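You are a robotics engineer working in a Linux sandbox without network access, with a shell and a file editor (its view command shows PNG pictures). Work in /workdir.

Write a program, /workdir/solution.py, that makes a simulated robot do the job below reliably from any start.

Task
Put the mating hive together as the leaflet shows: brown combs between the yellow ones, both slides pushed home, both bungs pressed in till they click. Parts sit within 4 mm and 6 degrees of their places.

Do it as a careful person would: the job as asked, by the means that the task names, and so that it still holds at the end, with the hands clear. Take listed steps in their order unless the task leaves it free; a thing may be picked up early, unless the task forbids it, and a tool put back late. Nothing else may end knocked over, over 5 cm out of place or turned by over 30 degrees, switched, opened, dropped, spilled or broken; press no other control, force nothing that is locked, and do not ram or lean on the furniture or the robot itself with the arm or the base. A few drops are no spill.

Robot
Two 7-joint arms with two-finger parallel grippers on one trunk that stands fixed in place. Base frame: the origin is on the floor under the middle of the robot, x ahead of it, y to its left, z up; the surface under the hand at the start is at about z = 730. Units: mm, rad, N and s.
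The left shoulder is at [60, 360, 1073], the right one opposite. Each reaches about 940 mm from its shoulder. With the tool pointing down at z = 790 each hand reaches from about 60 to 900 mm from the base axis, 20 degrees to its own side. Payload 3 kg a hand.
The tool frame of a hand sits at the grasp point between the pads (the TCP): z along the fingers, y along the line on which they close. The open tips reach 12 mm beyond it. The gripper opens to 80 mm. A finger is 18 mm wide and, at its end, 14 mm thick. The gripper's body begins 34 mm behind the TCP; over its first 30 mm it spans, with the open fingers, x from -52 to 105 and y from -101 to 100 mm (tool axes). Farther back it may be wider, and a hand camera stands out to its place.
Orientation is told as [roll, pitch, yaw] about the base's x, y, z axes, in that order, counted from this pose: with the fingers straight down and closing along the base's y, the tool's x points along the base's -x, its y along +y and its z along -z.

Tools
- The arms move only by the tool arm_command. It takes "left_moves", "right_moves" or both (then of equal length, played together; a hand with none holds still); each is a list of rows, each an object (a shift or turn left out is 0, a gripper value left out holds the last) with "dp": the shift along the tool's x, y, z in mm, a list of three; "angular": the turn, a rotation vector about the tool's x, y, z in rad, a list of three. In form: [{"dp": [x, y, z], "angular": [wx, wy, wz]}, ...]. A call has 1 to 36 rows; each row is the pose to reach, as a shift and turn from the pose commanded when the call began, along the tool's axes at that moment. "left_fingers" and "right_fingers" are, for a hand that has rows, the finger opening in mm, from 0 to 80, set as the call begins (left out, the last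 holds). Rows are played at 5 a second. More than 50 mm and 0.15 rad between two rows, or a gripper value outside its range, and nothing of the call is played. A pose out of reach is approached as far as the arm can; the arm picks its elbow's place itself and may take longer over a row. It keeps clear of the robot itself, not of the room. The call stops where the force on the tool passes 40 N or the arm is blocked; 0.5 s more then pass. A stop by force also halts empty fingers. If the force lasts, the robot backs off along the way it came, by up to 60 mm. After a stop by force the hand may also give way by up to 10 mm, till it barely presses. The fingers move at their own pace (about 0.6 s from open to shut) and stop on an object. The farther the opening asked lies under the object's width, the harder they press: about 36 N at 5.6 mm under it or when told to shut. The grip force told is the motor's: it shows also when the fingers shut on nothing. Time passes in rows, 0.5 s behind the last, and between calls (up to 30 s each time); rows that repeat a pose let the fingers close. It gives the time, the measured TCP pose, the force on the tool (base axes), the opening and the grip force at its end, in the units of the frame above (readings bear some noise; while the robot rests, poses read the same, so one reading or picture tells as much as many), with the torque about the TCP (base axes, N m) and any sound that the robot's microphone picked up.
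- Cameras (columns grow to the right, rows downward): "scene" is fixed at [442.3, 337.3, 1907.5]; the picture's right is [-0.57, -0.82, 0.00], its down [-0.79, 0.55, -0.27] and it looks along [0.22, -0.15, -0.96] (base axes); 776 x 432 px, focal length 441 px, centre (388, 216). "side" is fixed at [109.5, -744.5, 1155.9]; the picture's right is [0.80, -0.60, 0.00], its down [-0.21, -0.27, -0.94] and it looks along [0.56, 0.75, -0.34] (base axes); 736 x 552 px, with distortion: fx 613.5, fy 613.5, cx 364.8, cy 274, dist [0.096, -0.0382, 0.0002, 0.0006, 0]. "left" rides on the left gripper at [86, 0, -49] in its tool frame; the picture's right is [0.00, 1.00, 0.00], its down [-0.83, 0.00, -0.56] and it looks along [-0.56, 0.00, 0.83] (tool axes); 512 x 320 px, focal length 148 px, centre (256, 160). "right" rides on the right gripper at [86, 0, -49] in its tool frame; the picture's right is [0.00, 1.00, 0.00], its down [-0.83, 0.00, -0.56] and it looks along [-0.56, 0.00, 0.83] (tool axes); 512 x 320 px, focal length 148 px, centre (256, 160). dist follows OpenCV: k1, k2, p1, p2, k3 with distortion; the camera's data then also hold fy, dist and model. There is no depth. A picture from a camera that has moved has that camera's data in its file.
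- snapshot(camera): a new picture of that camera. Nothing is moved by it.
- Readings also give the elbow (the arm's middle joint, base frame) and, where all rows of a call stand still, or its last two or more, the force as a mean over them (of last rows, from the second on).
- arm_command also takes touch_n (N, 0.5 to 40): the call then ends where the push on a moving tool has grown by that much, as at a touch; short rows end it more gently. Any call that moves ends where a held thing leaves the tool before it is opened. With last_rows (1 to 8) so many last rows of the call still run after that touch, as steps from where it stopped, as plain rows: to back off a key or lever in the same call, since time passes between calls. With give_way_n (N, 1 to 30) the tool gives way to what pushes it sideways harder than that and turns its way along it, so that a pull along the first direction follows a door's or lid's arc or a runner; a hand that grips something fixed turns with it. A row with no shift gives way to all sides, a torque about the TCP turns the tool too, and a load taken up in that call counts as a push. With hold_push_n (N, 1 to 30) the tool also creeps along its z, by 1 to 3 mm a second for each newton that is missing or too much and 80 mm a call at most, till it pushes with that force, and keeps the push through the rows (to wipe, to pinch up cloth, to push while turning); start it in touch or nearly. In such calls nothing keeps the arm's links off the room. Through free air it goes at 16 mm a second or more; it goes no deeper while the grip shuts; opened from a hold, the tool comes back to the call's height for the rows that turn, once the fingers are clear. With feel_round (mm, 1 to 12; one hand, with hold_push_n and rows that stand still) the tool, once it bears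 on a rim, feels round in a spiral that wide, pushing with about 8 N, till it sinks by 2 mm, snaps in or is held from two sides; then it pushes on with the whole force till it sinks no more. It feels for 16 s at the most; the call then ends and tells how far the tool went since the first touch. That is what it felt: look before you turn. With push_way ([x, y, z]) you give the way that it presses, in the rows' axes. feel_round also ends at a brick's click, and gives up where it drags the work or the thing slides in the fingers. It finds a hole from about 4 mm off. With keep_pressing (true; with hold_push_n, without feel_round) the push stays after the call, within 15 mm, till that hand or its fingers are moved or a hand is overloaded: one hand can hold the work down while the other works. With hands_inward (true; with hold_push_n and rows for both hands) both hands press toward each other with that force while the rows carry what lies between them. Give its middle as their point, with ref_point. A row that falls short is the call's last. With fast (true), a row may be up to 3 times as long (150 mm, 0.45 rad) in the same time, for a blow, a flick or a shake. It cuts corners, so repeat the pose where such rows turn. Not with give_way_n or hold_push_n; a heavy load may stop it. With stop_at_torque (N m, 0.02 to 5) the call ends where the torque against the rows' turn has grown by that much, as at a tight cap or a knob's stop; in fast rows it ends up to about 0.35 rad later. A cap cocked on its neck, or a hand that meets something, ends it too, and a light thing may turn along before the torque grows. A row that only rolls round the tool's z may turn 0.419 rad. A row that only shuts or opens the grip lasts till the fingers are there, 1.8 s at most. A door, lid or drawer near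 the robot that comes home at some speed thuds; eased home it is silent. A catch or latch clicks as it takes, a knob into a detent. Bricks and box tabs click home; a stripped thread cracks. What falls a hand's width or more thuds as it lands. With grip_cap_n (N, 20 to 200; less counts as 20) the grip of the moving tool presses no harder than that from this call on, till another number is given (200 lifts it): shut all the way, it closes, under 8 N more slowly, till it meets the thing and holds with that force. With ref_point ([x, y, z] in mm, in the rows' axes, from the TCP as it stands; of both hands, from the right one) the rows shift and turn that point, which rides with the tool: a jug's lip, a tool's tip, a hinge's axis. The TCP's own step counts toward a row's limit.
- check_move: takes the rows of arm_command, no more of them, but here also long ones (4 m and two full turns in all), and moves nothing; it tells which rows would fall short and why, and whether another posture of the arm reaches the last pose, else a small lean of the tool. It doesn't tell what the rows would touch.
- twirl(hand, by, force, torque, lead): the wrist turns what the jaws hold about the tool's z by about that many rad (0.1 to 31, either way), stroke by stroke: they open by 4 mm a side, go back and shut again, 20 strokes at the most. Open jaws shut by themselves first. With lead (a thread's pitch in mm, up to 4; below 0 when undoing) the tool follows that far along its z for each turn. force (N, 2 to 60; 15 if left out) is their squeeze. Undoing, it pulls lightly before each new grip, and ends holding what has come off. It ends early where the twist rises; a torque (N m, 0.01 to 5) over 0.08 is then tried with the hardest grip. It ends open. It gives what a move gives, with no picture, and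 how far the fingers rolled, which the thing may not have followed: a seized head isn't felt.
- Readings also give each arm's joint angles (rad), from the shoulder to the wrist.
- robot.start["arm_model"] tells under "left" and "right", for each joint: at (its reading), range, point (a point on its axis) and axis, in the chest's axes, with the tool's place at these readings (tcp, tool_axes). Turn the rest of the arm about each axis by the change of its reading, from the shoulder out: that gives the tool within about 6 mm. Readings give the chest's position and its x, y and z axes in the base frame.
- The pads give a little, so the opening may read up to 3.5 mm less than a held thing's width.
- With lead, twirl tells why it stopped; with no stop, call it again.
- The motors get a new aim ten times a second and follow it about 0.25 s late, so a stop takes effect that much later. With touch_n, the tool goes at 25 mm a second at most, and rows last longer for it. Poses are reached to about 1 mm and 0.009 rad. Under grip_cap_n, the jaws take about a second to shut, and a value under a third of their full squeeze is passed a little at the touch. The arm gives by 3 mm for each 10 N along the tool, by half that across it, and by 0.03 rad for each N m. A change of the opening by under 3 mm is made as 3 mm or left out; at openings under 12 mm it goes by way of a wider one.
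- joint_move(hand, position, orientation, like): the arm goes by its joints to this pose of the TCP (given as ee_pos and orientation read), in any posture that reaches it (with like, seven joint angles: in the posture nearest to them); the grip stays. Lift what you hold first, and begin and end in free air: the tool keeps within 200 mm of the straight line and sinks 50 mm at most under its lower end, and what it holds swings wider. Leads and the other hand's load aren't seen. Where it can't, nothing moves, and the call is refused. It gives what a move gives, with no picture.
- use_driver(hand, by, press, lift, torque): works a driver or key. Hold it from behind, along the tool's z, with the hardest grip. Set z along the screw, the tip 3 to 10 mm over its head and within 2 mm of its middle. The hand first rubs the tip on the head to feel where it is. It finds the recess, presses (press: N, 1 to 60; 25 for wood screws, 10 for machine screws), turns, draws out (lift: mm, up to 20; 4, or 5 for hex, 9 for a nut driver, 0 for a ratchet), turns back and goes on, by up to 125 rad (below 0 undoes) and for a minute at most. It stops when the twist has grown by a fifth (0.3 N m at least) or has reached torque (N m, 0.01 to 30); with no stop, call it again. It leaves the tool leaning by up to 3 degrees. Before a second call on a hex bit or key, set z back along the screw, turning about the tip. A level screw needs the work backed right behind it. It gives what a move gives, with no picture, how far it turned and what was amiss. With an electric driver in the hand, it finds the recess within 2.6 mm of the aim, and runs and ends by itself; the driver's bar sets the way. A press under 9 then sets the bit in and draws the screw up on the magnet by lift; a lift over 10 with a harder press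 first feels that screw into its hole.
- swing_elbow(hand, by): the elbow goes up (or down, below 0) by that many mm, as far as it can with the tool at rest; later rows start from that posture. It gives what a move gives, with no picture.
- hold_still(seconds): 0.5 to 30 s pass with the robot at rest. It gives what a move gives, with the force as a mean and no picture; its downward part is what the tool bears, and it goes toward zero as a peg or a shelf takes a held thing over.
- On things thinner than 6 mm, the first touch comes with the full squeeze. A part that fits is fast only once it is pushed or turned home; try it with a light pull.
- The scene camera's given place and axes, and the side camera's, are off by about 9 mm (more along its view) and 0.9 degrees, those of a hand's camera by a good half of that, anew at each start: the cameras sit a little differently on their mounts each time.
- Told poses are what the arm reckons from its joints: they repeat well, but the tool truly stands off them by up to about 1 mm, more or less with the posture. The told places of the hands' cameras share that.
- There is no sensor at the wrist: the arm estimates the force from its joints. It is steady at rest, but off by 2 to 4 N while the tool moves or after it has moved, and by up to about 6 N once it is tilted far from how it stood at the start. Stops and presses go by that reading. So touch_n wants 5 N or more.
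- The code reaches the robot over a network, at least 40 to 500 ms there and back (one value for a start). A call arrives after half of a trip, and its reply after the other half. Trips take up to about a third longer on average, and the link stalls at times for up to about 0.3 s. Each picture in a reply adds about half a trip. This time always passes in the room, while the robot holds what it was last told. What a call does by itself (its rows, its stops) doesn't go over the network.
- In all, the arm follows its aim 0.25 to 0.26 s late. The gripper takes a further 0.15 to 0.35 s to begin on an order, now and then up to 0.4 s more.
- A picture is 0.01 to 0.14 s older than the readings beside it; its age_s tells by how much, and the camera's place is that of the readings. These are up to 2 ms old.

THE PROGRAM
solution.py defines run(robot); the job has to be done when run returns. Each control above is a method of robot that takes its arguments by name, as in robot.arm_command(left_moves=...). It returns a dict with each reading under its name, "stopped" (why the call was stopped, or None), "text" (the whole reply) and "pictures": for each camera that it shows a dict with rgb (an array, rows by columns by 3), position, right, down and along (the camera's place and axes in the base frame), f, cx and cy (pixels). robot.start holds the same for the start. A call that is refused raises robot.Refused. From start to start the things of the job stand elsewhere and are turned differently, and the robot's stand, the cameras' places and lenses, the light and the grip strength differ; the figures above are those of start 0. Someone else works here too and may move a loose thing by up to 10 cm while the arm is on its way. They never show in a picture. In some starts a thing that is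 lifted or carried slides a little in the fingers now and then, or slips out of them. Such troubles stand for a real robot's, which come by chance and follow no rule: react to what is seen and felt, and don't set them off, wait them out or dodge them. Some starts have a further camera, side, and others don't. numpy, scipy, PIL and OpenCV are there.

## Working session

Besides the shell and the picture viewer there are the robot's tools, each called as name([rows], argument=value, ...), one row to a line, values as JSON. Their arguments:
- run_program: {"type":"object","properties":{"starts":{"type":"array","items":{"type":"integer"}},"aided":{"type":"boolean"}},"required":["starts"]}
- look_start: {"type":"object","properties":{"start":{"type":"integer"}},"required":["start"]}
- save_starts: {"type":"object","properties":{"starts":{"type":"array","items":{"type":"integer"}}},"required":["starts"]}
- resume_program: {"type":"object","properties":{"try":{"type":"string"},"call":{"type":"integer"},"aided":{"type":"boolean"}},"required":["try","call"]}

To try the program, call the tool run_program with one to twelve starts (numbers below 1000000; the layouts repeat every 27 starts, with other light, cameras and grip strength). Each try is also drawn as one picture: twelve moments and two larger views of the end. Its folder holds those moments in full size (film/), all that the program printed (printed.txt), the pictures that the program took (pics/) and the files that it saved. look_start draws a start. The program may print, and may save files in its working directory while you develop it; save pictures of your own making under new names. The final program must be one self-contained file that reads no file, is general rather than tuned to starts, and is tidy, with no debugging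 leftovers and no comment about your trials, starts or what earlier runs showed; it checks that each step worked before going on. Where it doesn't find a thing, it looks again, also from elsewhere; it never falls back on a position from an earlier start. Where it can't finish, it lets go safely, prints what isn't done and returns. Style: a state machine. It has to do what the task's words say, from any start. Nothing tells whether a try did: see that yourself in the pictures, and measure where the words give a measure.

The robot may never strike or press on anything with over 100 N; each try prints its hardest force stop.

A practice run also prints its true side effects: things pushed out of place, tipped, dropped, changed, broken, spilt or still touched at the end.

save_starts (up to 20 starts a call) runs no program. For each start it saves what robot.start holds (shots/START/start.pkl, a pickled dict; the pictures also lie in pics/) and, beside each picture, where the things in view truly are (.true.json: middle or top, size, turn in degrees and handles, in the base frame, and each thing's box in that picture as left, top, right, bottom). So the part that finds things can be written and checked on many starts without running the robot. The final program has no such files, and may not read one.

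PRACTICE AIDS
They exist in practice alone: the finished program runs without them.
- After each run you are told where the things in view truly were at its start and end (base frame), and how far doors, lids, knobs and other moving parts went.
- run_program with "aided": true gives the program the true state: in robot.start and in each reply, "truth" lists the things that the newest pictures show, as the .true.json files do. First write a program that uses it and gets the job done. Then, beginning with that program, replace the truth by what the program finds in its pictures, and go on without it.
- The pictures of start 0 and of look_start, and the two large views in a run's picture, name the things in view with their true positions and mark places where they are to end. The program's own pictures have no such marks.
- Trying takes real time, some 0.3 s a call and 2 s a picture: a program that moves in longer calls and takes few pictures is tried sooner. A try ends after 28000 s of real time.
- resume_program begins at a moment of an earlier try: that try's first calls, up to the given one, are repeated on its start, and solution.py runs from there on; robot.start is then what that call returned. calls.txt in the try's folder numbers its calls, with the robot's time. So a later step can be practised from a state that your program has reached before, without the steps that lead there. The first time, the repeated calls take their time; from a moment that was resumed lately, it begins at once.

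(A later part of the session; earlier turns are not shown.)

```bash
cd /workdir; cat src/f_plan.py
```

```text
# ------------------------------------------------------------------ planning

Grip = namedtuple("Grip", "pose width opening cost")
Transfer = namedtuple("Transfer", "thing hand grip place track", defaults=[None])
Pull = namedtuple("Pull", "thing hand press way")
Push = namedtuple("Push", "thing hand poke")
FLIPS = (np.eye(4), HALF_TURN)
HOVER = 70.0
BENCH_EDGE = 545.0
FIRST_LEAN = 12.0


class Place:
    """Where a thing is to go: a pose on a host (or on the bench), and the way in as shifts from it.

    A plain number stands for a shift outward.  The catches are the stretches on which the thing could snag."""

    def __init__(self, host, pose, way=(10, 0), catches=(), outward=UP, leaning=False):
        self.host, self.pose, self.catches, self.leaning = host, pose, catches, leaning
        self.outward = np.array(outward, float)
        self.way = [self.outward * offset if np.isscalar(offset) else np.array(offset, float) for offset in way]

    def at(self, offset=(0, 0, 0)):
        return (self.host.pose if self.host else np.eye(4)) @ shift(*offset) @ self.pose

    def miss(self, pose):
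        """How far out of this place a thing at that pose is, and how far to the side of the way in."""
        offset = (self.host.pose[:3, :3].T if self.host else np.eye(3)) @ (pose - self.at())[:3, 3]
        return offset @ self.outward, offset - offset @ self.outward * self.outward


def present_place(thing):
    """The place in which a thing stands, for putting it back."""
    if not thing.host:
        return Place(None, thing.pose)
    way, catch = {"rack": (108, (9, 2)), "block": (30, (20, 14))}[thing.host.kind]
    return Place(thing.host, inverse(thing.host.pose) @ thing.pose, (way, 0), [catch])


def pinch(x, y, tip, yaw, tilt):
    """The tool pose that has the fingers' lowest corner at that height."""
    angle = np.radians(tilt)
    return tool_pose(x, y, tip + 12.6 * np.cos(angle) + 9.5 * abs(np.sin(angle)), yaw, tilt)


def poking(point, way, tool):
    """The pose, turned like tool, at which shut fingertips that come that way touch the point."""
    edge = apply(tool, [9.5 * np.clip(10 * tool[:3, 0] @ way, -1, 1), 0, 12])
    return shift(*(point - edge)) @ tool


def make_grips():
    def fan(x, y, tip, yaw, width, opening, tilts=(0, 10, 20, 30), cost=0.0):
        return [Grip(pinch(x, y, tip, yaw + side, way * tilt), width, opening, cost + 0.5 * (tilt / 30) ** 2)
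                for tilt in tilts for way in (1, -1)[:1 + (tilt > 0)] for side in (0, 180)]

    def leaning(x, z, lean, width, opening, cost):
        return [Grip(tool_pose(x, 0, z, 0, lean) @ flip, width, opening, cost) for flip in FLIPS]

    return {
        "body": [grip for y in (-62, 62) for x in (-88, -45, 0, 36, 90)
                 for grip in fan(x, y, 88, 0, 14, 36, (0, 15), abs(x) / 200)],
        "floor": [Grip(tool_pose(0, -24.5, 17, 90, tilt), 22.6, 45, (tilt - 22) / 20) for tilt in (22, 27)]
        + fan(0, -20.5, 4, 90, 22.6, 45, (0,), 1.0),
        "gate": [grip for lean in (5, 15, 25, 35, 45, 55, 70, 90, 110)
                 for grip in leaning(-18.5, 70 if lean < 30 else 67, lean, 15.2, 34, 0.5 * ((lean - 25) / 30) ** 2)]
        + [Grip(tool_pose(-16, 0, 65.5, 0, 90) @ turn("z", side), 17, 34, 2) for side in (-90, 90)],
        "gate edges": [grip for x, z, opening in ((0, 58, 76), (0, 64, 68), (5, 28, 70)) for lean in range(-120, 30, 12)
                       for grip in leaning(x, z, lean, 59.6, opening, (76 - opening) / 20)],
        "grid": fan(0, 0, 82, 90, 3.8, 24),
        "feeder": fan(0, 0, 78, 0, 8, 30, (0, 8, 16, 24)),
        "comb": fan(0, 0, 77, 90, 16, 28, (0, 10, 20, 28, 35)),
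        "foundation": fan(0, 0, 85.5, 90, 16, 28, (0, 10, 20, 28, 35)),
        "crown": fan(0, 0, 8.5, 0, 14.6, 40) + fan(0, 0, 8.5, 90, 54, 78, cost=0.2),
        "bung": [grip for yaw in range(0, 180, 30) for grip in fan(0, 0, 10.5, yaw, 33.6, 56, (0, 15, 28))],
        "roof": fan(0, 0, 70, 0, 17.6, 42, (0, 10, 20, 30)),
    }


GRIPS = make_grips()
# Where shut fingertips can push a part home, in the axes of its host and from its origin, and at what cost.
POKES = {"floor": [(poking(np.array([x, y, z]), np.array([0, 1, 0]), tool_pose(0, 0, 0, 90 + yaw, tilt) @ flip),
                    abs(x) / 50 + abs(yaw) / 40 + abs(tilt - 28) / 30)
                   for x, y, z in ((0, -30.7, 11), (-50, -7.3, 9), (50, -7.3, 9))
                   for yaw in (0, -20, 20) for tilt in (16, 28, 36) for flip in FLIPS],
         "bung": [(poking(22.4 * UP, -UP, tool_pose(0, 0, 0, yaw, tilt)), abs(tilt) / 40)
                  for yaw in range(0, 360, 30) for tilt in (0, -15, 15, -28, 28)]}


def gap(one, pose, other, other_pose, limit):
    """The distance between two shapes, or the limit if they are farther apart."""
    relative = inverse(other_pose) @ pose
    if np.linalg.norm(apply(relative, one.middle) - other.middle) > one.radius + other.radius + limit:
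        return limit
    least = limit
    for source, target, T in ((one, other, relative), (other, one, inverse(relative))):
        points = apply(T, source.shell)
        points = points[((points > target.low - limit - 4) & (points < target.high + limit + 4)).all(1)]
        if not len(points):
            break
        least = min(least, target.distance(points).min())
    return least


def shape_clear(shape, pose, things, margin):
    return all(gap(shape, pose, thing.shape, thing.pose, margin) >= margin for thing in things)


def hand_clear(hand, tool, opening, things, margin=0.5):
    """Whether the fingers keep that margin from the bench and the things, and the rest of the arm a wider one."""
    for shape, pose in hand_bodies(tool, opening):
        room = margin if shape is FINGER else margin + 2.5
        if apply(pose, shape.corners)[:, 2].min() < TABLE + room or not shape_clear(shape, pose, things, room):
            return False
    centres, radii = Posture(hand, tool).balls()
    return all((thing.shape.distance(apply(inverse(thing.pose), centres)) > radii + margin).all()
               for thing in things if apply(thing.pose, thing.shape.corners)[:, 2].max() > (centres[:, 2] - radii).min())


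def effort(hand, *tools):
    """The worst strain in these poses; infinite if the arm can't take one of them."""
    worst = 0.0
    for tool in tools:
        posture = Posture(hand, tool)
        if not posture.feasible:
            return np.inf
        worst = max(worst, posture.strain)
    return worst


def above(tool, height):
    """The pose from which a hand comes down to this one; a tilted hand goes the last bit along its fingers."""
    return shift(z=height) @ tool @ shift(z=-7 * (tool[2, 2] > -0.97))


def shaft_clear(hand, tool, opening, things):
    """Whether a hand can come down to this pose."""
    shaft = [tool] + [above(tool, z) for z in (2, 10, 20, 40, HOVER, 110)]
    return all(hand_clear(hand, pose, opening, things) for pose in shaft)


def letting_go(thing, grip):
    """The opening at which a hand lets go."""
    return grip.width + 4 if thing.kind in ("comb", "foundation") else grip.opening


def family(thing, things):
    """A thing with all that it carries."""
    return [thing] + [member for guest in things if guest.host is thing for member in family(guest, things)]


def without(things, *unwanted):
    return [thing for thing in things if thing not in unwanted]


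class Planner:
    """Finds ways to move one thing, with all that it carries, among the others."""

    def __init__(self, thing, things):
        self.thing, self.grips = thing, GRIPS[thing.kind]
        self.shunned = [(hand, id(grip)) for hand, grip in thing.failed_grips]
        self.rest_angle = GATE_RESTS[0] if thing.kind == "gate" else 0
        self.members = family(thing, things)
        self.others = without(things, *self.members)

    def copies(self, pose):
        """The thing and its guests as they would stand with the thing at that pose."""
        moved, copies = pose @ inverse(self.thing.pose), {}
        for member in self.members:
            copies[member] = Thing(member.kind, moved @ member.pose, host=copies.get(member.host))
        return list(copies.values())

    def options(self, poses, among=None):
        """The hands and grips whose arm can hold the thing in all these poses, easiest first."""
        if among is None:
            among = [(1.5 * self.shunned.count((hand, id(grip))), hand, grip) for hand in HANDS for grip in self.grips]
        rated = [(max(cost, grip.cost + effort(hand, *(pose @ grip.pose for pose in poses))), hand, grip)
                 for cost, hand, grip in among]
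        return sorted((option for option in rated if option[0] < np.inf), key=lambda option: option[0])

    def takes(self, pose, among=None):
        return self.options([pose, shift(z=HOVER) @ pose], among)

    def puts(self, place, among=None):
        return self.options([place.at(offset) for offset in place.way], among)

    def can_take(self, hand, grip, pose):
        return shaft_clear(hand, pose @ grip.pose, grip.opening, self.others + self.copies(pose))

    def can_put(self, hand, grip, place):
        end = place.at(place.way[-1])
        return (shaft_clear(hand, end @ grip.pose, letting_go(self.thing, grip), self.others + self.copies(end))
                and all(hand_clear(hand, place.at(offset) @ grip.pose, grip.width, self.others) for offset in place.way))

    def way_free(self, place):
        """Whether the thing itself has room on its way in."""
        hive = place.host and (place.host.host or place.host)
        strangers = without(self.others, *family(hive, self.others)) if hive else self.others
        return all(shape_clear(member.shape, member.pose, strangers, 3 if place.host else 14)
                   for offset in place.way for member in self.copies(place.at(offset)))

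    def beginnings(self):
        """The hands and grips that can take the thing from where it is."""
        return (option for option in self.takes(self.thing.pose) if self.can_take(*option[1:], self.thing.pose))

    def endings(self, places):
        """The hands and grips that can put the thing in one of these places."""
        return (option for place in places if self.way_free(place) for option in self.puts(place)
                if self.can_put(*option[1:], place))

    def direct(self, places, pose=None):
        """The easiest transfer with one grip to any of these places, or None."""
        pose = self.thing.pose if pose is None else pose
        takes = self.takes(pose)
        options = [(*option, place) for place in places if self.way_free(place) for option in self.puts(place, takes)]
        for _, hand, grip, place in sorted(options, key=lambda option: option[0]):
            if self.can_take(hand, grip, pose) and self.can_put(hand, grip, place):
                return Transfer(self.thing, hand, grip, place)
        return None

    def rests(self, places):
        """Free poses on the bench from which one grip takes the thing to one of these places."""
        rest = resting(self.thing.kind, turn("y", self.rest_angle))
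        endings = {(hand, id(grip)): (cost, hand, grip) for cost, hand, grip in self.endings(places[:4])
                   if (rest @ grip.pose)[2, 2] < -0.6}
        spots = sorted(itertools.product(range(590, 760, 30), range(-320, 321, 40)),
                       key=lambda spot: np.hypot(3 * (spot[0] - 600), spot[1]))
        for x, y in spots[:60] if endings else ():
            rated = []
            for yaw in range(0, 30 if self.thing.kind == "bung" else 360, 30):
                pose = on_table(x, y, yaw) @ rest
                if apply(pose, self.thing.shape.corners)[:, 0].min() > BENCH_EDGE and self.way_free(Place(None, pose)):
                    options = self.takes(pose, endings.values())[:4]
                    rated.append((next((cost for cost, hand, grip in options if self.can_take(hand, grip, pose)), 9), pose))
            yield from (pose for cost, pose in sorted(rated, key=lambda pair: pair[0]) if cost < 1.8)

    def relay(self, places):
        """A transfer to a place on the bench from which the thing can be taken on, or None."""
        rest = turn("y", self.rest_angle)
        beginnings = [option for option in self.beginnings() if (rest @ option[2].pose)[2, 2] < -0.6]
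        for pose in itertools.islice(self.rests(places), 40 if beginnings else 0):
            for _, hand, grip in self.puts(Place(None, pose), beginnings)[:6]:
                if self.can_put(hand, grip, Place(None, pose)):
                    return Transfer(self.thing, hand, grip, Place(None, pose))
        return None

    def push(self, place):
        """The easiest way to push the thing home in that place, or None."""
        seat = place.host.pose @ shift(*place.pose[:3, 3])
        start = shift(*(max(place.miss(self.thing.pose)[0], 0) + 9) * place.host.pose[:3, :3] @ place.outward) @ seat
        rated = [(cost + effort(hand, seat @ poke, above(start @ poke, 45)), hand, poke)
                 for hand in HANDS for poke, cost in POKES[self.thing.kind]]
        for cost, hand, poke in sorted(rated, key=lambda option: option[0]):
            if (cost < np.inf and shaft_clear(hand, start @ poke, 0, self.others + [self.thing])
                    and hand_clear(hand, seat @ poke, 0, self.others)):
                return Push(self.thing, hand, inverse(place.host.pose) @ seat @ poke)
        return None

    def find(self, places):
        """The next move that brings the thing toward one of these places, or None."""
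        last_resort = {"gate": self.turn_over, "roof": self.pull}.get(self.thing.kind, lambda _: None)
        return self.direct(places) or self.relay(places) or last_resort(places)

    def turn_over(self, places):
        """A move toward laying the gate on its back, when its tab can't be gripped as it is."""
        edges = EdgePlanner(self.thing, self.others + [self.thing])
        flats = itertools.islice(self.rests(places), 12 * any(edges.beginnings()))
        leans = [Place(None, leaned(flat, FIRST_LEAN), leaning=True) for flat in flats]
        return edges.direct(leans) or edges.relay(leans) if leans else None

    def pull(self, places):
        """How to press on the ridge of a roof that is out of reach and slide it nearer, or None."""
        pose, pulls = self.thing.pose, []
        hand = "left" if pose[1, 3] > 0 else "right"
        shoulder = np.array([60, 360 * SIDE[hand], TABLE])
        for along in (0, -70, 70, -120, 120) if any(self.endings(places)) else ():
            point = apply(pose, [along, 0, self.thing.shape.high[2]])
            heading = np.degrees(np.arctan2(*(point - shoulder)[1::-1]))
            presses = (pinch(*point + 4 * UP, heading, tilt) for tilt in (0, 10, 20, 30, 38, 45))
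            press = next((press for press in presses if effort(hand, press, shift(z=HOVER) @ press) < 1
                          and shaft_clear(hand, press, 0, self.others + [self.thing])), None)
            for angle in () if press is None else (0, 30, -30, 60, -60):
                step, moved = apply(turn("z", heading + angle), [-20, 0, 0]), pose
                for count in range(1, 9):
                    moved = towed(moved, along, step)
                    if not (shape_clear(self.thing.shape, moved, self.others, 12)
                            and hand_clear(hand, shift(*count * step) @ press, 0, self.others + self.copies(moved))):
                        break
                    pulls.append((count + abs(along) / 60, moved, Pull(self.thing, hand, press, count * step)))
        for _, moved, pull in sorted(pulls, key=lambda option: option[0]):
            if self.direct(places, moved) and self.direct(places, shift(x=15) @ moved):
                return pull
        return min(pulls, key=lambda option: np.linalg.norm(option[1][:3, 3] - shoulder), default=[None])[-1]


def towed(pose, along, step, gyration=140.0):
    """Where a thing slides to when a point on its x axis is moved by that step."""
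    forward, sideways, _ = pose[:3, :3].T @ step
    share = sideways / (along ** 2 + gyration ** 2)
    return pose @ shift(forward, share * gyration ** 2) @ turn("z", np.degrees(share * along))


class EdgePlanner(Planner):
    """Plans for a gate that is held by its edges."""

    def __init__(self, thing, things):
        super().__init__(thing, things)
        self.grips, self.rest_angle = GRIPS["gate edges"], GATE_RESTS[1]

    def can_put(self, hand, grip, place):
        path = laying_down(place.pose, place.pose @ grip.pose) if place.leaning else []
        return (effort(hand, *path) < 1.5 and super().can_put(hand, grip, place)
                and all(hand_clear(hand, tool, grip.opening, self.others) for tool in path[::2]))


def leaned(pose, lean):
    """The pose of a gate that has the same bottom edge on the bench and leans backward by that angle."""
    return on_table(*apply(pose, [2, 0, 0])[:2], yaw_of(pose @ turn("z", 90)) - 90) @ turn("y", lean) @ shift(x=-2)


def laying_down(pose, tool):
    """Tool poses that lower a leaning gate, held by its edges, onto its back: it turns between the fingers."""
    held = apply(inverse(pose), tool[:3, 3])
    upright = tool_pose(0, 0, 0, yaw_of(tool @ turn("z", 90)) + 90)
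    path = []
    for share in np.linspace(0, 1, 9):
        step = between(tool, upright, share)
        step[:3, 3] = apply(leaned(pose, FIRST_LEAN + share * (76 - FIRST_LEAN)), held)
        path.append(step)
    return path


def route(hand, start, end, opening, things, load=None):
    """A path up from start, across and down to end that is clear, for a load (in the tool's frame) too."""
    def free(tool):
        return ((load is None or shape_clear(load.shape, tool @ load.pose, things, 8))
                and Posture(hand, tool).stretch < FULL_STRETCH + 2 and hand_clear(hand, tool, opening, things, 8))

    level = max(start[2, 3], end[2, 3])
    for rise in range(0, 260, 20):
        ends = [within_reach(hand, shift(z=level + rise - pose[2, 3]) @ pose) for pose in (start, end)]
        line = [ends[0]] + sweep(hand, *ends)
        for bulge in (0, 45, 90)[:1 + 2 * (len(line) > 6)]:
            path = [shift(x=-bulge * np.sin(np.pi * k / (len(line) - 1))) @ tool for k, tool in enumerate(line)]
            if all(free(path[k]) for k in np.argsort(np.arange(len(path)) * 0.618 % 1)):
                return path + [end]
    return None


def awkwardness(x, y, yaw, step):
    """How badly the body stands for that step.  The slides need room in front of it, the rest wants it near."""
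    depth = x - (815 if step.kind in ("floor", "gate") else 730)
    return (depth / 45) ** 2 + ((y + 15) / 60) ** 2 + (wrap(yaw + 90) / 20) ** 2


class Stands:
    """Where on the bench the body can be slid to, and by which way."""

    GRID = np.stack(np.meshgrid(np.arange(700, 1001, 10), np.arange(-260, 201, 10), np.arange(-180, 180, 5), indexing="ij"), -1)

    def __init__(self, body, things):
        self.body, self.planner, self.nodes = body, Planner(body, things), self.GRID.reshape(-1, 3)
        self.room = self._room()
        toll = 1 + (np.maximum(24 - self.room, 0) / 6) ** 3 + np.maximum(self.nodes[:, 0] - 890, 0) / 15
        index, links = np.arange(len(self.nodes)).reshape(self.GRID.shape[:3]), []
        for step in list(itertools.product((-1, 0, 1), repeat=3))[:13]:
            a, b = index.ravel(), np.roll(index, step, (0, 1, 2)).ravel()
            near = (abs(self.nodes[a, :2] - self.nodes[b, :2]) <= 10).all(1)
            links.append(np.c_[a, b, np.linalg.norm(step) * (toll[a] + toll[b]) / 2][near])
        a, b, length = np.vstack(links).T
        self.here = np.r_[body.pose[:2, 3], yaw_of(body.pose)]
        start = np.argmin(np.hypot(*(self.nodes[:, :2] - self.here[:2]).T) + abs(wrap(self.nodes[:, 2] - self.here[2])))
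        graph = csr_matrix((length, (a.astype(int), b.astype(int))), shape=(len(toll), len(toll)))
        self.cost, self.previous = dijkstra(graph, False, start, return_predecessors=True)

    def _room(self):
        """For each stand, the distance between the body's outline and the nearest other thing."""
        def cells(points):
            return np.clip((points[..., :2] - (400, -800)) / 2, 0, 799).round().astype(np.int32)

        free = np.ones((800, 800), np.uint8)
        for thing in self.planner.others:
            cv2.fillConvexPoly(free, cv2.convexHull(cells(apply(thing.pose, thing.shape.corners))), 0)
        distance = 2 * (cv2.distanceTransform(free, cv2.DIST_L2, 5) - cv2.distanceTransform(1 - free, cv2.DIST_L2, 5))
        outline = np.vstack([apply(member.pose, member.shape.edge_points[::3]) for member in self.planner.copies(np.eye(4))])
        outline = outline[(outline[:, 2] < 20) & ((abs(outline[:, :2]) > (135, 68)).any(1))]
        room = np.zeros(self.GRID.shape[:3])
        for k, yaw in enumerate(self.GRID[0, 0, :, 2]):
            where = cells(self.GRID[:, :, k, None, :2] + apply(turn("z", yaw), outline)[:, :2])
            room[:, :, k] = distance[where[..., 1], where[..., 0]].min(-1)
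        return room.ravel()

    def suits(self, node, step, part, direct):
        """Whether the step can be done with the body there, or a little off that stand."""
        for slack in ((3, 0, 0), (-3, 3, 0), (-3, -3, 0)):
            copies = self.planner.copies(on_table(*self.nodes[node] + slack))
            things = self.planner.others + copies
            if any(copy.kind == "floor" and not Planner(copy, things).push(leaflet()[0].places(copies[0])[0]) for copy in copies):
                return False
            mover, places = Planner(part, things), step.places(next(copy for copy in copies if copy.kind == step.host))
            if part not in self.planner.members and not (mover.direct(places) if direct else mover.find(places)):
                return False
        return True

    def better(self, step, part, gain=-np.inf):
        """The first drag toward a stand that suits the step and is by that gain less awkward, or None."""
        rating = awkwardness(*self.nodes.T, step)
        allowed = (self.room > 9) & (self.cost > 0) & (abs(self.nodes[:, 2] + 90) <= 20) & (rating < awkwardness(*self.here, step) - gain)
        goals = np.flatnonzero(allowed)
        goals = goals[np.argsort((rating + self.cost / 40 + np.maximum(20 - self.room, 0) / 10)[goals])]
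        goal = next(itertools.chain((node for node in goals[:900] if self.suits(node, step, part, True)),
                                    (node for node in goals[:900:23] if self.suits(node, step, part, False))), None)
        return None if goal is None else self._drag(self._path(goal))

    def _path(self, node):
        nodes = [node]
        while self.previous[nodes[-1]] >= 0:
            nodes.append(self.previous[nodes[-1]])
        stands = np.vstack([self.here] + [self.nodes[k] for k in (nodes[:-1] or nodes)[::-1]])
        stands[:, 2] = np.unwrap(stands[:, 2], period=360)
        for _ in range(3):
            stands[1:-1] = (stands[:-2] + stands[1:-1] + stands[2:]) / 3
        return [on_table(*stand) for stand in stands]

    def _drag(self, path):
        """The grip that takes the body farthest along the path."""
        planner, rated = self.planner, []
        for _, hand, grip in planner.takes(path[0]):
            strains = list(itertools.takewhile(lambda strain: strain < 1.3, (effort(hand, pose @ grip.pose) for pose in path)))
            if len(strains) > 1:
                rated.append((grip.cost + max(strains) - len(strains) - 3 * (len(strains) == len(path)), len(strains), hand, grip))
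        for _, count, hand, grip in sorted(rated, key=lambda option: option[0]):
            if (planner.can_take(hand, grip, path[0]) and planner.can_take(hand, grip, path[count - 1])
                    and all(hand_clear(hand, pose @ grip.pose, grip.width, planner.others, 5) for pose in path[:count:2])):
                return Transfer(self.body, hand, grip, Place(None, path[count - 1]), path[1:count])
        return None


# ---------------------------------------------------------------- the leaflet

class Step:
    """One part's place in the hive, and how far the work on it has come."""

    def __init__(self, name, kind, seat, way, *catches, host="body", outward=UP):
        self.name, self.kind, self.seat, self.way, self.catches = name, kind, seat, way, catches
        self.host, self.outward = host, outward
        self.thing, self.done, self.clicked, self.pushes, self.setbacks = None, False, False, 0, 0

    def places(self, host):
        turns = {"floor": (0,), "gate": (0,), "bung": range(0, 360, 30)}.get(self.kind, (0, 180))
        return [Place(host, self.seat @ turn("z", angle), self.way, self.catches, self.outward) for angle in turns]

    def place(self):
        """The place that the step's part is nearest to."""
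        return min(self.places(self.thing.host), key=lambda place: apart(place.at(), self.thing.pose)[1])

    def misses(self):
        """How far the part is out of its place, to the side of it, and turned from it."""
        if not (self.thing and self.thing.host and self.thing.host.kind == self.host):
            return np.inf, np.inf, np.inf
        place, pose = self.place(), self.thing.pose
        out, aside = place.miss(pose)
        return out, np.linalg.norm(aside), lean_of(pose) if self.kind == "bung" else apart(place.at(), pose)[1]

    def entered(self):
        """Whether the part only wants a push."""
        out, aside, angle = self.misses()
        return self.kind in POKES and out < self.catches[-1][1] + 2 and aside < 5 and angle < 12

    def seated(self, slack=0.0):
        """Whether the part is in its place; a bung must have clicked, or be right down after the hardest pushes."""
        out, aside, angle = self.misses()
        if self.kind == "bung":
            return (self.clicked or self.pushes > 2 and out < 1.2) and max(abs(out), aside) < 5
        return (-4 < out - slack < (1.8 if self.kind == "floor" else 3.0) and angle < 5.5
                and aside - slack < (2.2 if self.kind == "crown" else 3.3))


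def leaflet():
    return ([Step("floor slide", "floor", shift(0, -69, 8.7), [(0, -134, 25), 134, 70, 14], (128, 119), outward=(0, -1, 0)),
             Step("entrance slide", "gate", shift(-139, 0, 16.5), [(-10, 0, 66), 62, 0], (53, 47)),
             Step("queen grid", "grid", shift(GROOVE, 0, 17), [120, 0], (94, 87)),
             Step("feeder", "feeder", shift(95.5, 0, 17), [120, 0], (108, 90))]
            + [Step(f"brown comb {k}", "comb", shift(NOTCHES[k], 0, 29), [108, 0], (14, 2)) for k in (2, 1, 3)]
            + [Step("yellow frame by the grid", "foundation", shift(NOTCHES[4], 0, 29), [108, 7.5], (14, 8)),
               Step("yellow frame by the entrance", "foundation", shift(NOTCHES[0], 0, 29), [108, 11.5], (14, 12)),
               Step("crown board", "crown", shift(0, 0, 125), [20, 0], (3, 2))]
            + [Step(f"bung {k + 1}", "bung", shift(x, 0, 0), [22, 0], (7, 5), host="crown") for k, x in enumerate(HOLES)]
            + [Step("roof", "roof", shift(0, 0, 111.5), [52, 0], (22, 17), (14, 9))])
```

```bash
cd /workdir; cat src/b_model.py src/g_bench.py src/e_arm.py
```

```text
# -------------------------------------------------------------------- models

# Each paint against the bench, in logarithms: brightness, red less green, blue less green; then their spreads.
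PAINTS = {"table": ((-0.03, -0.02, -0.03), (0.32, 0.07, 0.10)), "blue": ((0.30, -0.59, 0.50), (0.50, 0.10, 0.10)),
          "red": ((-0.05, 0.42, 0.14), (0.40, 0.16, 0.12)), "green": ((-0.15, -0.62, 0.00), (0.40, 0.20, 0.13)),
          "white": ((0.70, -0.34, 0.31), (0.35, 0.07, 0.08)), "wood": ((0.60, -0.16, -0.02), (0.22, 0.07, 0.09)),
          "brown": ((-0.20, 0.02, 0.03), (0.50, 0.08, 0.14)), "cork": ((0.15, -0.04, -0.03), (0.20, 0.06, 0.08)),
          "pine": ((0.40, -0.07, 0.00), (0.25, 0.04, 0.07)), "dark": ((-1.00, 0.00, -0.15), (0.50, 0.20, 0.25))}
COLOURS = list(PAINTS) + ["metal", "any", "robot"]
ROBOT = COLOURS.index("robot")
TO_PAINT = np.array([[1 / 3, 1, 0], [1 / 3, -1, -1], [1 / 3, 0, 1]])
TINTS = np.array([mean for mean, _ in PAINTS.values()] + [[np.nan] * 3] * 3) @ np.linalg.inv(TO_PAINT)
TINTS[[COLOURS.index("brown"), COLOURS.index("cork")]] = np.nan  # Brighter or darker than what is round them, by the light.

# The body's x runs from the entrance to the feeder; the floor slide goes in from its -y side.
NOTCHES = [-103.5 + 35 * k for k in range(5)]
GROOVE = 61.5
HOLES = (-80.0, 80.0)
RACK_SLOTS = [shift(x, 0, 18) for x in (-80, -40, 0, 40, 80)]
BLOCK_SLOTS = [shift(x, 0, 6) for x in (-25, 25)]


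def make_shapes():
    teeth = [(-122, NOTCHES[0] - 9.2)] + [(x + 9.2, x + 25.8) for x in NOTCHES[:-1]] + [(NOTCHES[-1] + 9.2, 54)]
    pegs = [(-97.5, -89.3), (89.3, 97.5)] + [(x + 9.3, x + 30.7) for x in (-80, -40, 0, 40)]
    solids = {
        "body": [box("wood", (-136, 136), (-69, 69), (0, 8)), box("wood", (-171.5, -136), (-49.7, 49.7), (0, 16.5)),
                 box("any", (-122, 122), (-55, 55), (13, 17)), box("dark", (-100, 100), (-69.03, -68), (8, 12.8)),
                 box("dark", (-136.03, -135), (-23, 23), (16.5, 30))]
        + mirrored(0, box("blue", (122, 136), (-69, 69), (8, 125)))
        + mirrored(1, box("blue", (-122, 122), (55, 69), (8, 111)), box("blue", (-122, 122), (62, 69), (111, 125)),
                   box("metal", (-145, -142), (25, 36), (16.5, 69.5)), box("metal", (-142, -136), (31, 36), (16.5, 69.5)),
                   box("wood", (GROOVE - 6, GROOVE - 3), (49, 55), (17, 110)),
                   box("wood", (GROOVE + 3, GROOVE + 6), (49, 55), (17, 110)),
                   *[box("metal", x, (55.6, 62), (111, 117)) for x in teeth]),
        "floor": [prism("white", 2, (0, 3.5), [(-98.4, 0), (98.4, 0), (98.4, 121.5), (92, 127.5), (-92, 127.5), (-98.4, 121.5)]),
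                  box("wood", (-105.5, 105.5), (-7.3, 0), (0.6, 15)), box("wood", (-11.3, 11.3), (-30.7, -7.3), (0.6, 19.3))],
        "gate": [box("red", (-2, 2), (-29.8, 29.8), (0, 74)), box("red", (-23.6, -2), (-7.6, 7.6), (57, 74))],
        "grid": [box("green", (-1.9, 1.9), (-54, 54), (0, 104))],
        "feeder": [box("white", (-21.1, 21.1), (-4, 4), (80, 98.4)), box("any", (-20, 20), (-48, 48), (0, 3))]
        + mirrored(0, box("white", (21.1, 23.1), (-49.1, 49.1), (1.5, 98.4)))
        + mirrored(1, prism("white", 2, (1.5, 98.4), [(-23.1, 49.1), (23.1, 49.1), (21.1, 51.1), (-21.1, 51.1)])),
        "comb": [box("brown", (-8, 8), (-61, 61), (82, 92)), box("brown", (-7.4, 7.4), (-50, 50), (0, 82))],
        "foundation": [box("wood", (-8, 8), (-61, 61), (82, 92)), box("wood", (-7.4, 7.4), (-50, 50), (0, 82))],
        "crown": [box("wood", (-136.3, 136.3), (-69, 69), (1, 7)), box("wood", (-27, 27), (-7.3, 7.3), (7, 26)),
                  box("any", (-110, 110), (-45, 45), (0, 1))] + [disc("dark", x, 0, 13, (2, 7.03)) for x in HOLES],
        "bung": [disc("cork", 0, 0, 16.8, (7.7, 22.4)), disc("cork", 0, 0, 11.5, (0, 7.7))],
        "roof": [box("wood", (-152, 152), (-8.8, 8.8), (66, 89.3)),
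                 prism("blue", 0, (-146, 146), [(-78, 0), (78, 0), (78, 34), (0, 66.5), (-78, 34)])]
        + mirrored(1, prism("red", 0, (-153, 153), [(0, 72), (88.7, 34), (88.7, 30.4), (0, 68.4)])),
        "block": [box("pine", (-44.8, 44.8), (-64.4, 64.4), (1.2, 6)), box("pine", (-22.2, 22.2), (-64.4, 64.4), (6, 25.7)),
                  box("any", (-35, 35), (-55, 55), (0, 1.2))] + mirrored(0, box("pine", (27.8, 44.8), (-64.4, 64.4), (6, 25.7))),
        "rack": [box("pine", (-99.6, 99.6), (-69, 69), (1.8, 6)), box("any", (-90, 90), (-60, 60), (0, 1.8))]
        + mirrored(1, box("pine", (-99.6, 99.6), (55.3, 69), (6, 100)), box("pine", (-99.6, 99.6), (63, 69), (100, 106.5)),
                   *[box("pine", x, (55.6, 62), (100, 106)) for x in pegs]),
        "leaflet": [prism("white", 0, (-210, 210), [(0, 2), (125.5, 271), (128, 270), (2.5, 1)])],
    }
    return {kind: Shape(parts) for kind, parts in solids.items()}


SHAPES = make_shapes()
FINGER = Shape([prism("robot", 0, (-9.5, 9.5), [(0, 12), (13, 12), (0, -9), (15, -9)]),
                prism("robot", 0, (-11, 11), [(3, -9), (15, -9), (12, -34), (28, -34)])], 4)
PALM = Shape([prism("robot", 1, (-102, 102), [(-20, -34), (20, -34), (31, -75), (-31, -75), (31, -100), (-31, -100)])], 6)
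WRIST = Shape([disc("robot", 0, 0, 50, (-290, -95), 10), box("robot", (-52, -20), (-20, 20), (-95, -45)),
               prism("robot", 1, (-16, 16), [(97, -41), (75, -55), (108, -63), (90, -79)]),
               prism("robot", 1, (-7, 7), [(78, -60), (88, -77), (25, -92), (25, -106)])], 8)
TOOL_DOWN = turn("y", 180)
CAMERA = frame([86, 0, -49], np.array([[0, 1, 0], [-0.828, 0, -0.561], [-0.561, 0, 0.828]]).T)


def hand_bodies(tool, opening, whole=True):
    """The shapes of a hand with their poses; its own camera has no view of the wrist."""
    fingers = [(FINGER, tool @ turn("z", side) @ shift(0, opening / 2, 0)) for side in (0, 180)]
    return fingers + [(PALM, tool)] + [(WRIST, tool)] * whole


class Thing:
    """A part or a fixture.  Its pose is in the base frame, or in the tool frame of the hand that holds it."""

    def __init__(self, kind, pose, rests=False, host=None):
        self.kind, self.shape, self.pose = kind, SHAPES[kind], pose
        self.rests, self.host, self.hand = rests, host, None
        self.match = self.weakest = self.seen = self.paint = 0.0
        self.false_alarms, self.failed_grips = 0, []

    @property
    def middle(self):
        return apply(self.pose, self.shape.middle)


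# ----------------------------------------------------------------- the bench

# How a part may have slid or swung between the pads, in the tool's frame.
SLIPS = ([shift(x, 0, z) for x, z in ((-4, 0), (4, 0), (-9, 0), (9, 0), (0, 5), (0, 10))]
         + [shift(z=z) @ turn("y", angle) for angle in (-16, -7, 7, 16) for z in (0, 5)])


class Lost(Exception):
    """A thing isn't where it was thought to be."""

    def __init__(self, thing):
        super().__init__(f"the {thing.kind} isn't where it was")
        self.thing = thing


def jolts(pose):
    """Shifts by which a thing at that pose may have been knocked aside."""
    ways = [apply(turn("z", yaw_of(pose) + angle), [1, 0, 0]) for angle in (0, 90, 180, 270)]
    return [shift(*way * distance) for way in ways for distance in (8, 16)]


def in_fingers(thing):
    """The prior for a held thing: it can slide and turn only in the plane of the pads."""
    return stiffness(thing.pose, (3, 0.8, 3), (1, 3, 0.8))


def untouched(thing):
    """The prior for a thing that has hardly moved, so that a poor view can't undo a good one."""
    return stiffness(thing.pose, (0.4, 0.4, 0.05), (0.03, 0.03, 0.2))


def gripped(pose, grip):
    """The pose in the tool's frame that a thing at that pose takes when the jaws shut on it."""
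    slack = untwist(pose @ grip.pose) * [1, 0, 1, 0, 1, 0]
    return twist(slack) @ inverse(grip.pose)


class Bench:
    """What is known of the things on the bench."""

    def __init__(self):
        self.things = []

    def all(self, kind):
        return [thing for thing in self.things if thing.kind == kind]

    @property
    def standing(self):
        return [thing for thing in self.things if not thing.hand]

    @property
    def held(self):
        return next((thing for thing in self.things if thing.hand), None)

    def relocate(self, thing, pose):
        """Puts a thing at that pose; what it carries goes along."""
        moved = pose @ inverse(thing.pose)
        for member in family(thing, self.things):
            member.pose = moved @ member.pose

    def _fit(self, thing, views, spans, starts, prior):
        """Takes the best of the fits from these starting poses."""
        results = []
        for start in starts:
            self.relocate(thing, start)
            fit({thing: prior(thing)}, views, self.things, spans)
            results.append((thing.match + thing.weakest, thing.match, thing.weakest, thing.pose))
            thing.pose = start
        _, thing.match, thing.weakest, pose = max(results, key=lambda result: result[0])
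        self.relocate(thing, pose)

    def measure(self, thing, views, spans=(6, 3, 2), guesses=()):
        """Corrects the pose of a standing thing from these views; raises Lost if they don't show it."""
        before = thing.pose
        self._fit(thing, views, spans, [before, *guesses], loose)
        if thing.weakest < 0.5 and not thing.host:
            self._fit(thing, views, spans, [thing.pose] + [nudge @ thing.pose for nudge in jolts(thing.pose)], loose)
        if thing.weakest < (0.27 if thing.host else 0.39) - 0.07 * thing.false_alarms or thing.match < 0.25 < thing.seen / 40:
            self.relocate(thing, before)
            raise Lost(thing)
        if thing.rests and apart(before, thing.pose)[0] < 3:
            self._fit(thing, views, (2,), [before], untouched)

    def measure_held(self, thing, views):
        """Corrects the pose of a thing between the fingers."""
        before = thing.pose
        self._fit(thing, views, (5, 3, 2), [before], in_fingers)
        if thing.match < 0.6 or thing.weakest < 0.42:
            first, score = thing.pose, thing.match + thing.weakest
            self._fit(thing, views, (4, 2), [slip @ before for slip in SLIPS], in_fingers)
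            if thing.match + thing.weakest < score + 0.1:
                thing.pose = first

    def locate(self, thing, views, spans=(6, 3, 2), place=None):
        """Measures a thing after what it stands on, trying it also all along the last of its way into that place."""
        if thing.host:
            self.locate(thing.host, views, spans)
        guesses = [place.at(place.outward * out) for out in (0, 5, 10, 15)] if place else []
        self.measure(thing, views, (3, 2) if thing.host else spans, guesses)

    def find_again(self, thing, views, radius, likely=()):
        """Searches these views for a lost thing: in the likely places, and within that radius of where it was."""
        finder = Finder(views, without(self.standing, *family(thing, self.things)))
        likely = [Thing(thing.kind, thing.pose, thing.rests, thing.host)] + [
            Thing(thing.kind, place.at(), not place.host and lean_of(place.pose) < 1, place.host) for place in likely]
        found = finder.best(likely, (5, 3, 2))
        if not (found and found.weakest > 0.5):
            found = max(found, finder.find(thing.kind, np.r_[thing.middle[:2], radius]), key=credit)
        if not found or found.weakest < 0.4:
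            return False
        flips = FLIPS if thing.kind in ("rack", "block", "crown") else FLIPS[:1]
        pose = min((found.pose @ flip for flip in flips), key=lambda pose: apart(pose, thing.pose)[1])
        thing.false_alarms = thing.false_alarms + 1 if np.linalg.norm(found.middle - thing.middle) < 4 else 0
        self.relocate(thing, pose)
        thing.rests, thing.host, thing.match, thing.weakest = found.rests, found.host, found.match, found.weakest
        return True

# ---------------------------------------------------------------- the arms

SIDE = {"left": 1, "right": -1}
OTHER = {"left": "right", "right": "left"}
UPPER_ARM, FOREARM, WRIST_OFFSET, HAND_LENGTH = 326.6, 392.8, 88.0, 207.0
FULL_STRETCH = 713.0
TWIST_RANGE = (-195.0, 105.0)
EASY_JOINTS = [0.0, -0.2, 0.0, 2.2, 0.0, 1.1, 0.0]


class Trouble(Exception):
    """A step didn't go as planned."""


def tool_pose(x, y, z, yaw=0.0, tilt=0.0):
    """Fingers down, turned by yaw, and tilted away from the hand camera's side."""
    return shift(x, y, z) @ turn("z", yaw) @ turn("y", -tilt) @ TOOL_DOWN


class Posture:
    """How an arm with its elbow up reaches a tool pose."""

    def __init__(self, hand, tool):
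        self.hand, self.tool = hand, tool
        self.shoulder = np.array([60.0, 360.0 * SIDE[hand], 1073.0])
        z = tool[:3, 2]
        flange = tool[:3, 3] - HAND_LENGTH * z
        forearm = (flange - self.shoulder) * [1, 1, 0]
        for _ in range(5):
            link = forearm - (forearm @ z) * z
            self.link = link / (np.sqrt(link @ link) + 1e-9)
            self.wrist = flange - WRIST_OFFSET * self.link
            line = self.wrist - self.shoulder
            self.stretch, level = np.sqrt(line @ line), np.hypot(line[0], line[1])
            cosine = (FOREARM ** 2 + self.stretch ** 2 - UPPER_ARM ** 2) / (2 * FOREARM * self.stretch)
            slope = np.arctan2(line[2], level) - np.arccos(min(cosine, 1))
            outward = line * [1, 1, 0] / level
            forearm = outward * np.cos(slope - 0.212) + UP * np.sin(slope - 0.212)
        self.elbow = self.wrist - FOREARM * (outward * np.cos(slope) + UP * np.sin(slope))
        self.bend = np.degrees(np.arccos(np.clip(forearm @ z, -1, 1)))
        lift = outward * -np.sin(slope - 0.212) + UP * np.cos(slope - 0.212)
        self.roll = np.degrees(np.arccos(np.clip(-unit(z - (z @ forearm) * forearm) @ lift, -1, 1)))
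        turned = np.degrees(np.arctan2(-self.link @ tool[:3, 1], -self.link @ tool[:3, 0])) * SIDE[hand]
        self.twist = (turned + 225) % 360 - 225

    @property
    def feasible(self):
        return (330 < self.stretch < FULL_STRETCH and 8 < self.bend < 160 and self.roll < 95
                and TWIST_RANGE[0] < self.twist < TWIST_RANGE[1])

    @property
    def strain(self):
        """Zero for an easy posture, about one next to a limit."""
        excess = [(self.stretch - 680) / 30, (35 - self.bend) / 25, (self.roll - 45) / 40,
                  (self.twist - 80) / 30, (-170 - self.twist) / 30]
        return float((np.maximum(excess, 0) ** 2).sum())

    def balls(self):
        """Centres and radii of balls that cover the wrist and the forearm."""
        flange = self.wrist + WRIST_OFFSET * self.link
        centres = [flange + self.tool[:3, 2] * k for k in (-30, 30, 85)] + list(np.linspace(self.wrist, self.elbow, 6))
        return np.array(centres), np.array([58, 58, 56, 85, 80, 72, 72, 72, 80])

    def twisted(self, twist):
        return self.tool @ turn("z", (self.twist - twist) * SIDE[self.hand])


def within_reach(hand, tool):
    """The pose, drawn in toward the shoulder if it is too far out."""
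    for _ in range(2):
        posture = Posture(hand, tool)
        excess = max(posture.stretch - FULL_STRETCH + 2, 0)
        tool = shift(*(unit((posture.shoulder - posture.wrist) * [1, 1, 0]) * excess)) @ tool
    return tool


def sweep(hand, start, end, step=20.0):
    """Poses from start to end on a straight line, turning the way round that the wrist allows."""
    twists = Posture(hand, start).twist, Posture(hand, end).twist
    axis = np.cross(start[:3, 2], end[:3, 2])
    tip = unit(axis) * np.arctan2(np.linalg.norm(axis), start[:3, 2] @ end[:3, 2])
    count = int(max(apart(start, end)[0] / step, abs(twists[1] - twists[0]) * 4 / step,
                    np.degrees(np.linalg.norm(tip)) * 4 / step)) + 1
    poses = []
    for share in np.arange(1, count) / count:
        tool = twist(np.r_[0, 0, 0, tip * share]) @ start
        tool[:3, 3] = start[:3, 3] + (end[:3, 3] - start[:3, 3]) * share
        poses.append(Posture(hand, within_reach(hand, tool)).twisted(twists[0] + (twists[1] - twists[0]) * share))
    return poses + [end]


def paced(start, poses, pace, spin):
    """Rows along a path of poses: at most pace mm and spin degrees each, eased at both ends."""
    path = [start] + list(poses)
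    marks = np.cumsum([0] + [max(d / pace, a / spin, 1e-6) for d, a in map(apart, path, path[1:])])
    count = int(np.ceil(marks[-1] + min(marks[-1], 2.0)))
    speeds = np.minimum(np.minimum(np.arange(1, count + 1), np.arange(count, 0, -1)) / 3, 1)
    rows = []
    for mark in np.cumsum(speeds) / speeds.sum() * marks[-1]:
        k = min(max(np.searchsorted(marks, mark), 1), len(marks) - 1)
        rows.append(between(path[k - 1], path[k], (mark - marks[k - 1]) / (marks[k] - marks[k - 1])))
    return rows


class Arms:
    """The robot's controls in terms of poses in the base frame."""

    def __init__(self, robot):
        self.robot, self.reply = robot, robot.start
        self.mounts = {camera: np.eye(4) for camera in HANDS + ("scene",)}
        self.aims = {hand: self.tool(hand) for hand in HANDS}
        self.clicks = 0

    def tool(self, hand):
        axes = Rotation.from_euler("xyz", self.reply[hand + "_orientation"]).as_matrix()
        return frame(self.reply[hand + "_ee_pos"], axes) @ TOOL_DOWN

    def opening(self, hand):
        return self.reply[hand + "_opening"]

    def wound_up(self, hand):
        """Whether the shoulder's joints have crept far round against each other."""
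        return max(abs(self.reply[hand + "_joint angles"][k]) for k in (0, 2)) > 1.3

    def unwind(self, hand):
        try:
            self.reply = self.robot.joint_move(hand=hand, position=list(self.reply[hand + "_ee_pos"]), like=EASY_JOINTS,
                                               orientation=list(self.reply[hand + "_orientation"]))
        except self.robot.Refused:
            return
        self.aims[hand] = self.tool(hand)

    def play(self, hand, rows, fingers=None, **options):
        """Plays rows of poses; gives the reason if the arm stopped on the way."""
        for first in range(0, len(rows), 36):
            batch = rows[first:first + 36]
            steps = [untwist(inverse(self.aims[hand]) @ row) for row in batch]
            order = {hand + "_moves": [{"dp": s[:3].tolist(), "angular": s[3:].tolist()} for s in steps]}
            if fingers is not None:
                order[hand + "_fingers"] = float(fingers)
            self.reply = self.robot.arm_command(**order, **options)
            self.clicks += any(line.startswith("heard") and ("snap" in line or "click" in line)
                               for line in self.reply["text"].splitlines())
            miss = max(apart(self.tool(hand), batch[-1]))
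            stopped = self.reply["stopped"] or ("out of reach" if "out of reach" in self.reply["text"] and miss > 6 else None)
            # Rows count from the commanded pose, round which the joints' friction scatters the measured one.
            self.aims[hand] = between(batch[-1], self.tool(hand), 1.0 if stopped or miss > 3 else 0.3)
            if stopped:
                return stopped
        return None

    def move(self, hand, *poses, pace=35.0, spin=6.0, **options):
        rows = paced(self.aims[hand], poses, pace, spin)
        return self.play(hand, rows + rows[-1:], **options)

    def travel(self, hand, *poses, **options):
        """A move through what should be free air."""
        stopped = self.move(hand, *poses, **options)
        if stopped:
            raise Trouble(f"the {hand} arm stopped: {stopped}")

    def fingers(self, hand, opening):
        """Sets the fingers, once more if a stop halted them; gives the opening reached."""
        for _ in range(3):
            if not self.play(hand, [self.aims[hand]] * 4, fingers=opening):
                break
        return self.opening(hand)

    def snapshot(self, camera):
        picture = self.robot.snapshot(camera=camera)["pictures"][camera]
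        return View(camera, picture, self.mounts, {hand: self.tool(hand) for hand in HANDS},
                    {hand: self.opening(hand) for hand in HANDS})
```

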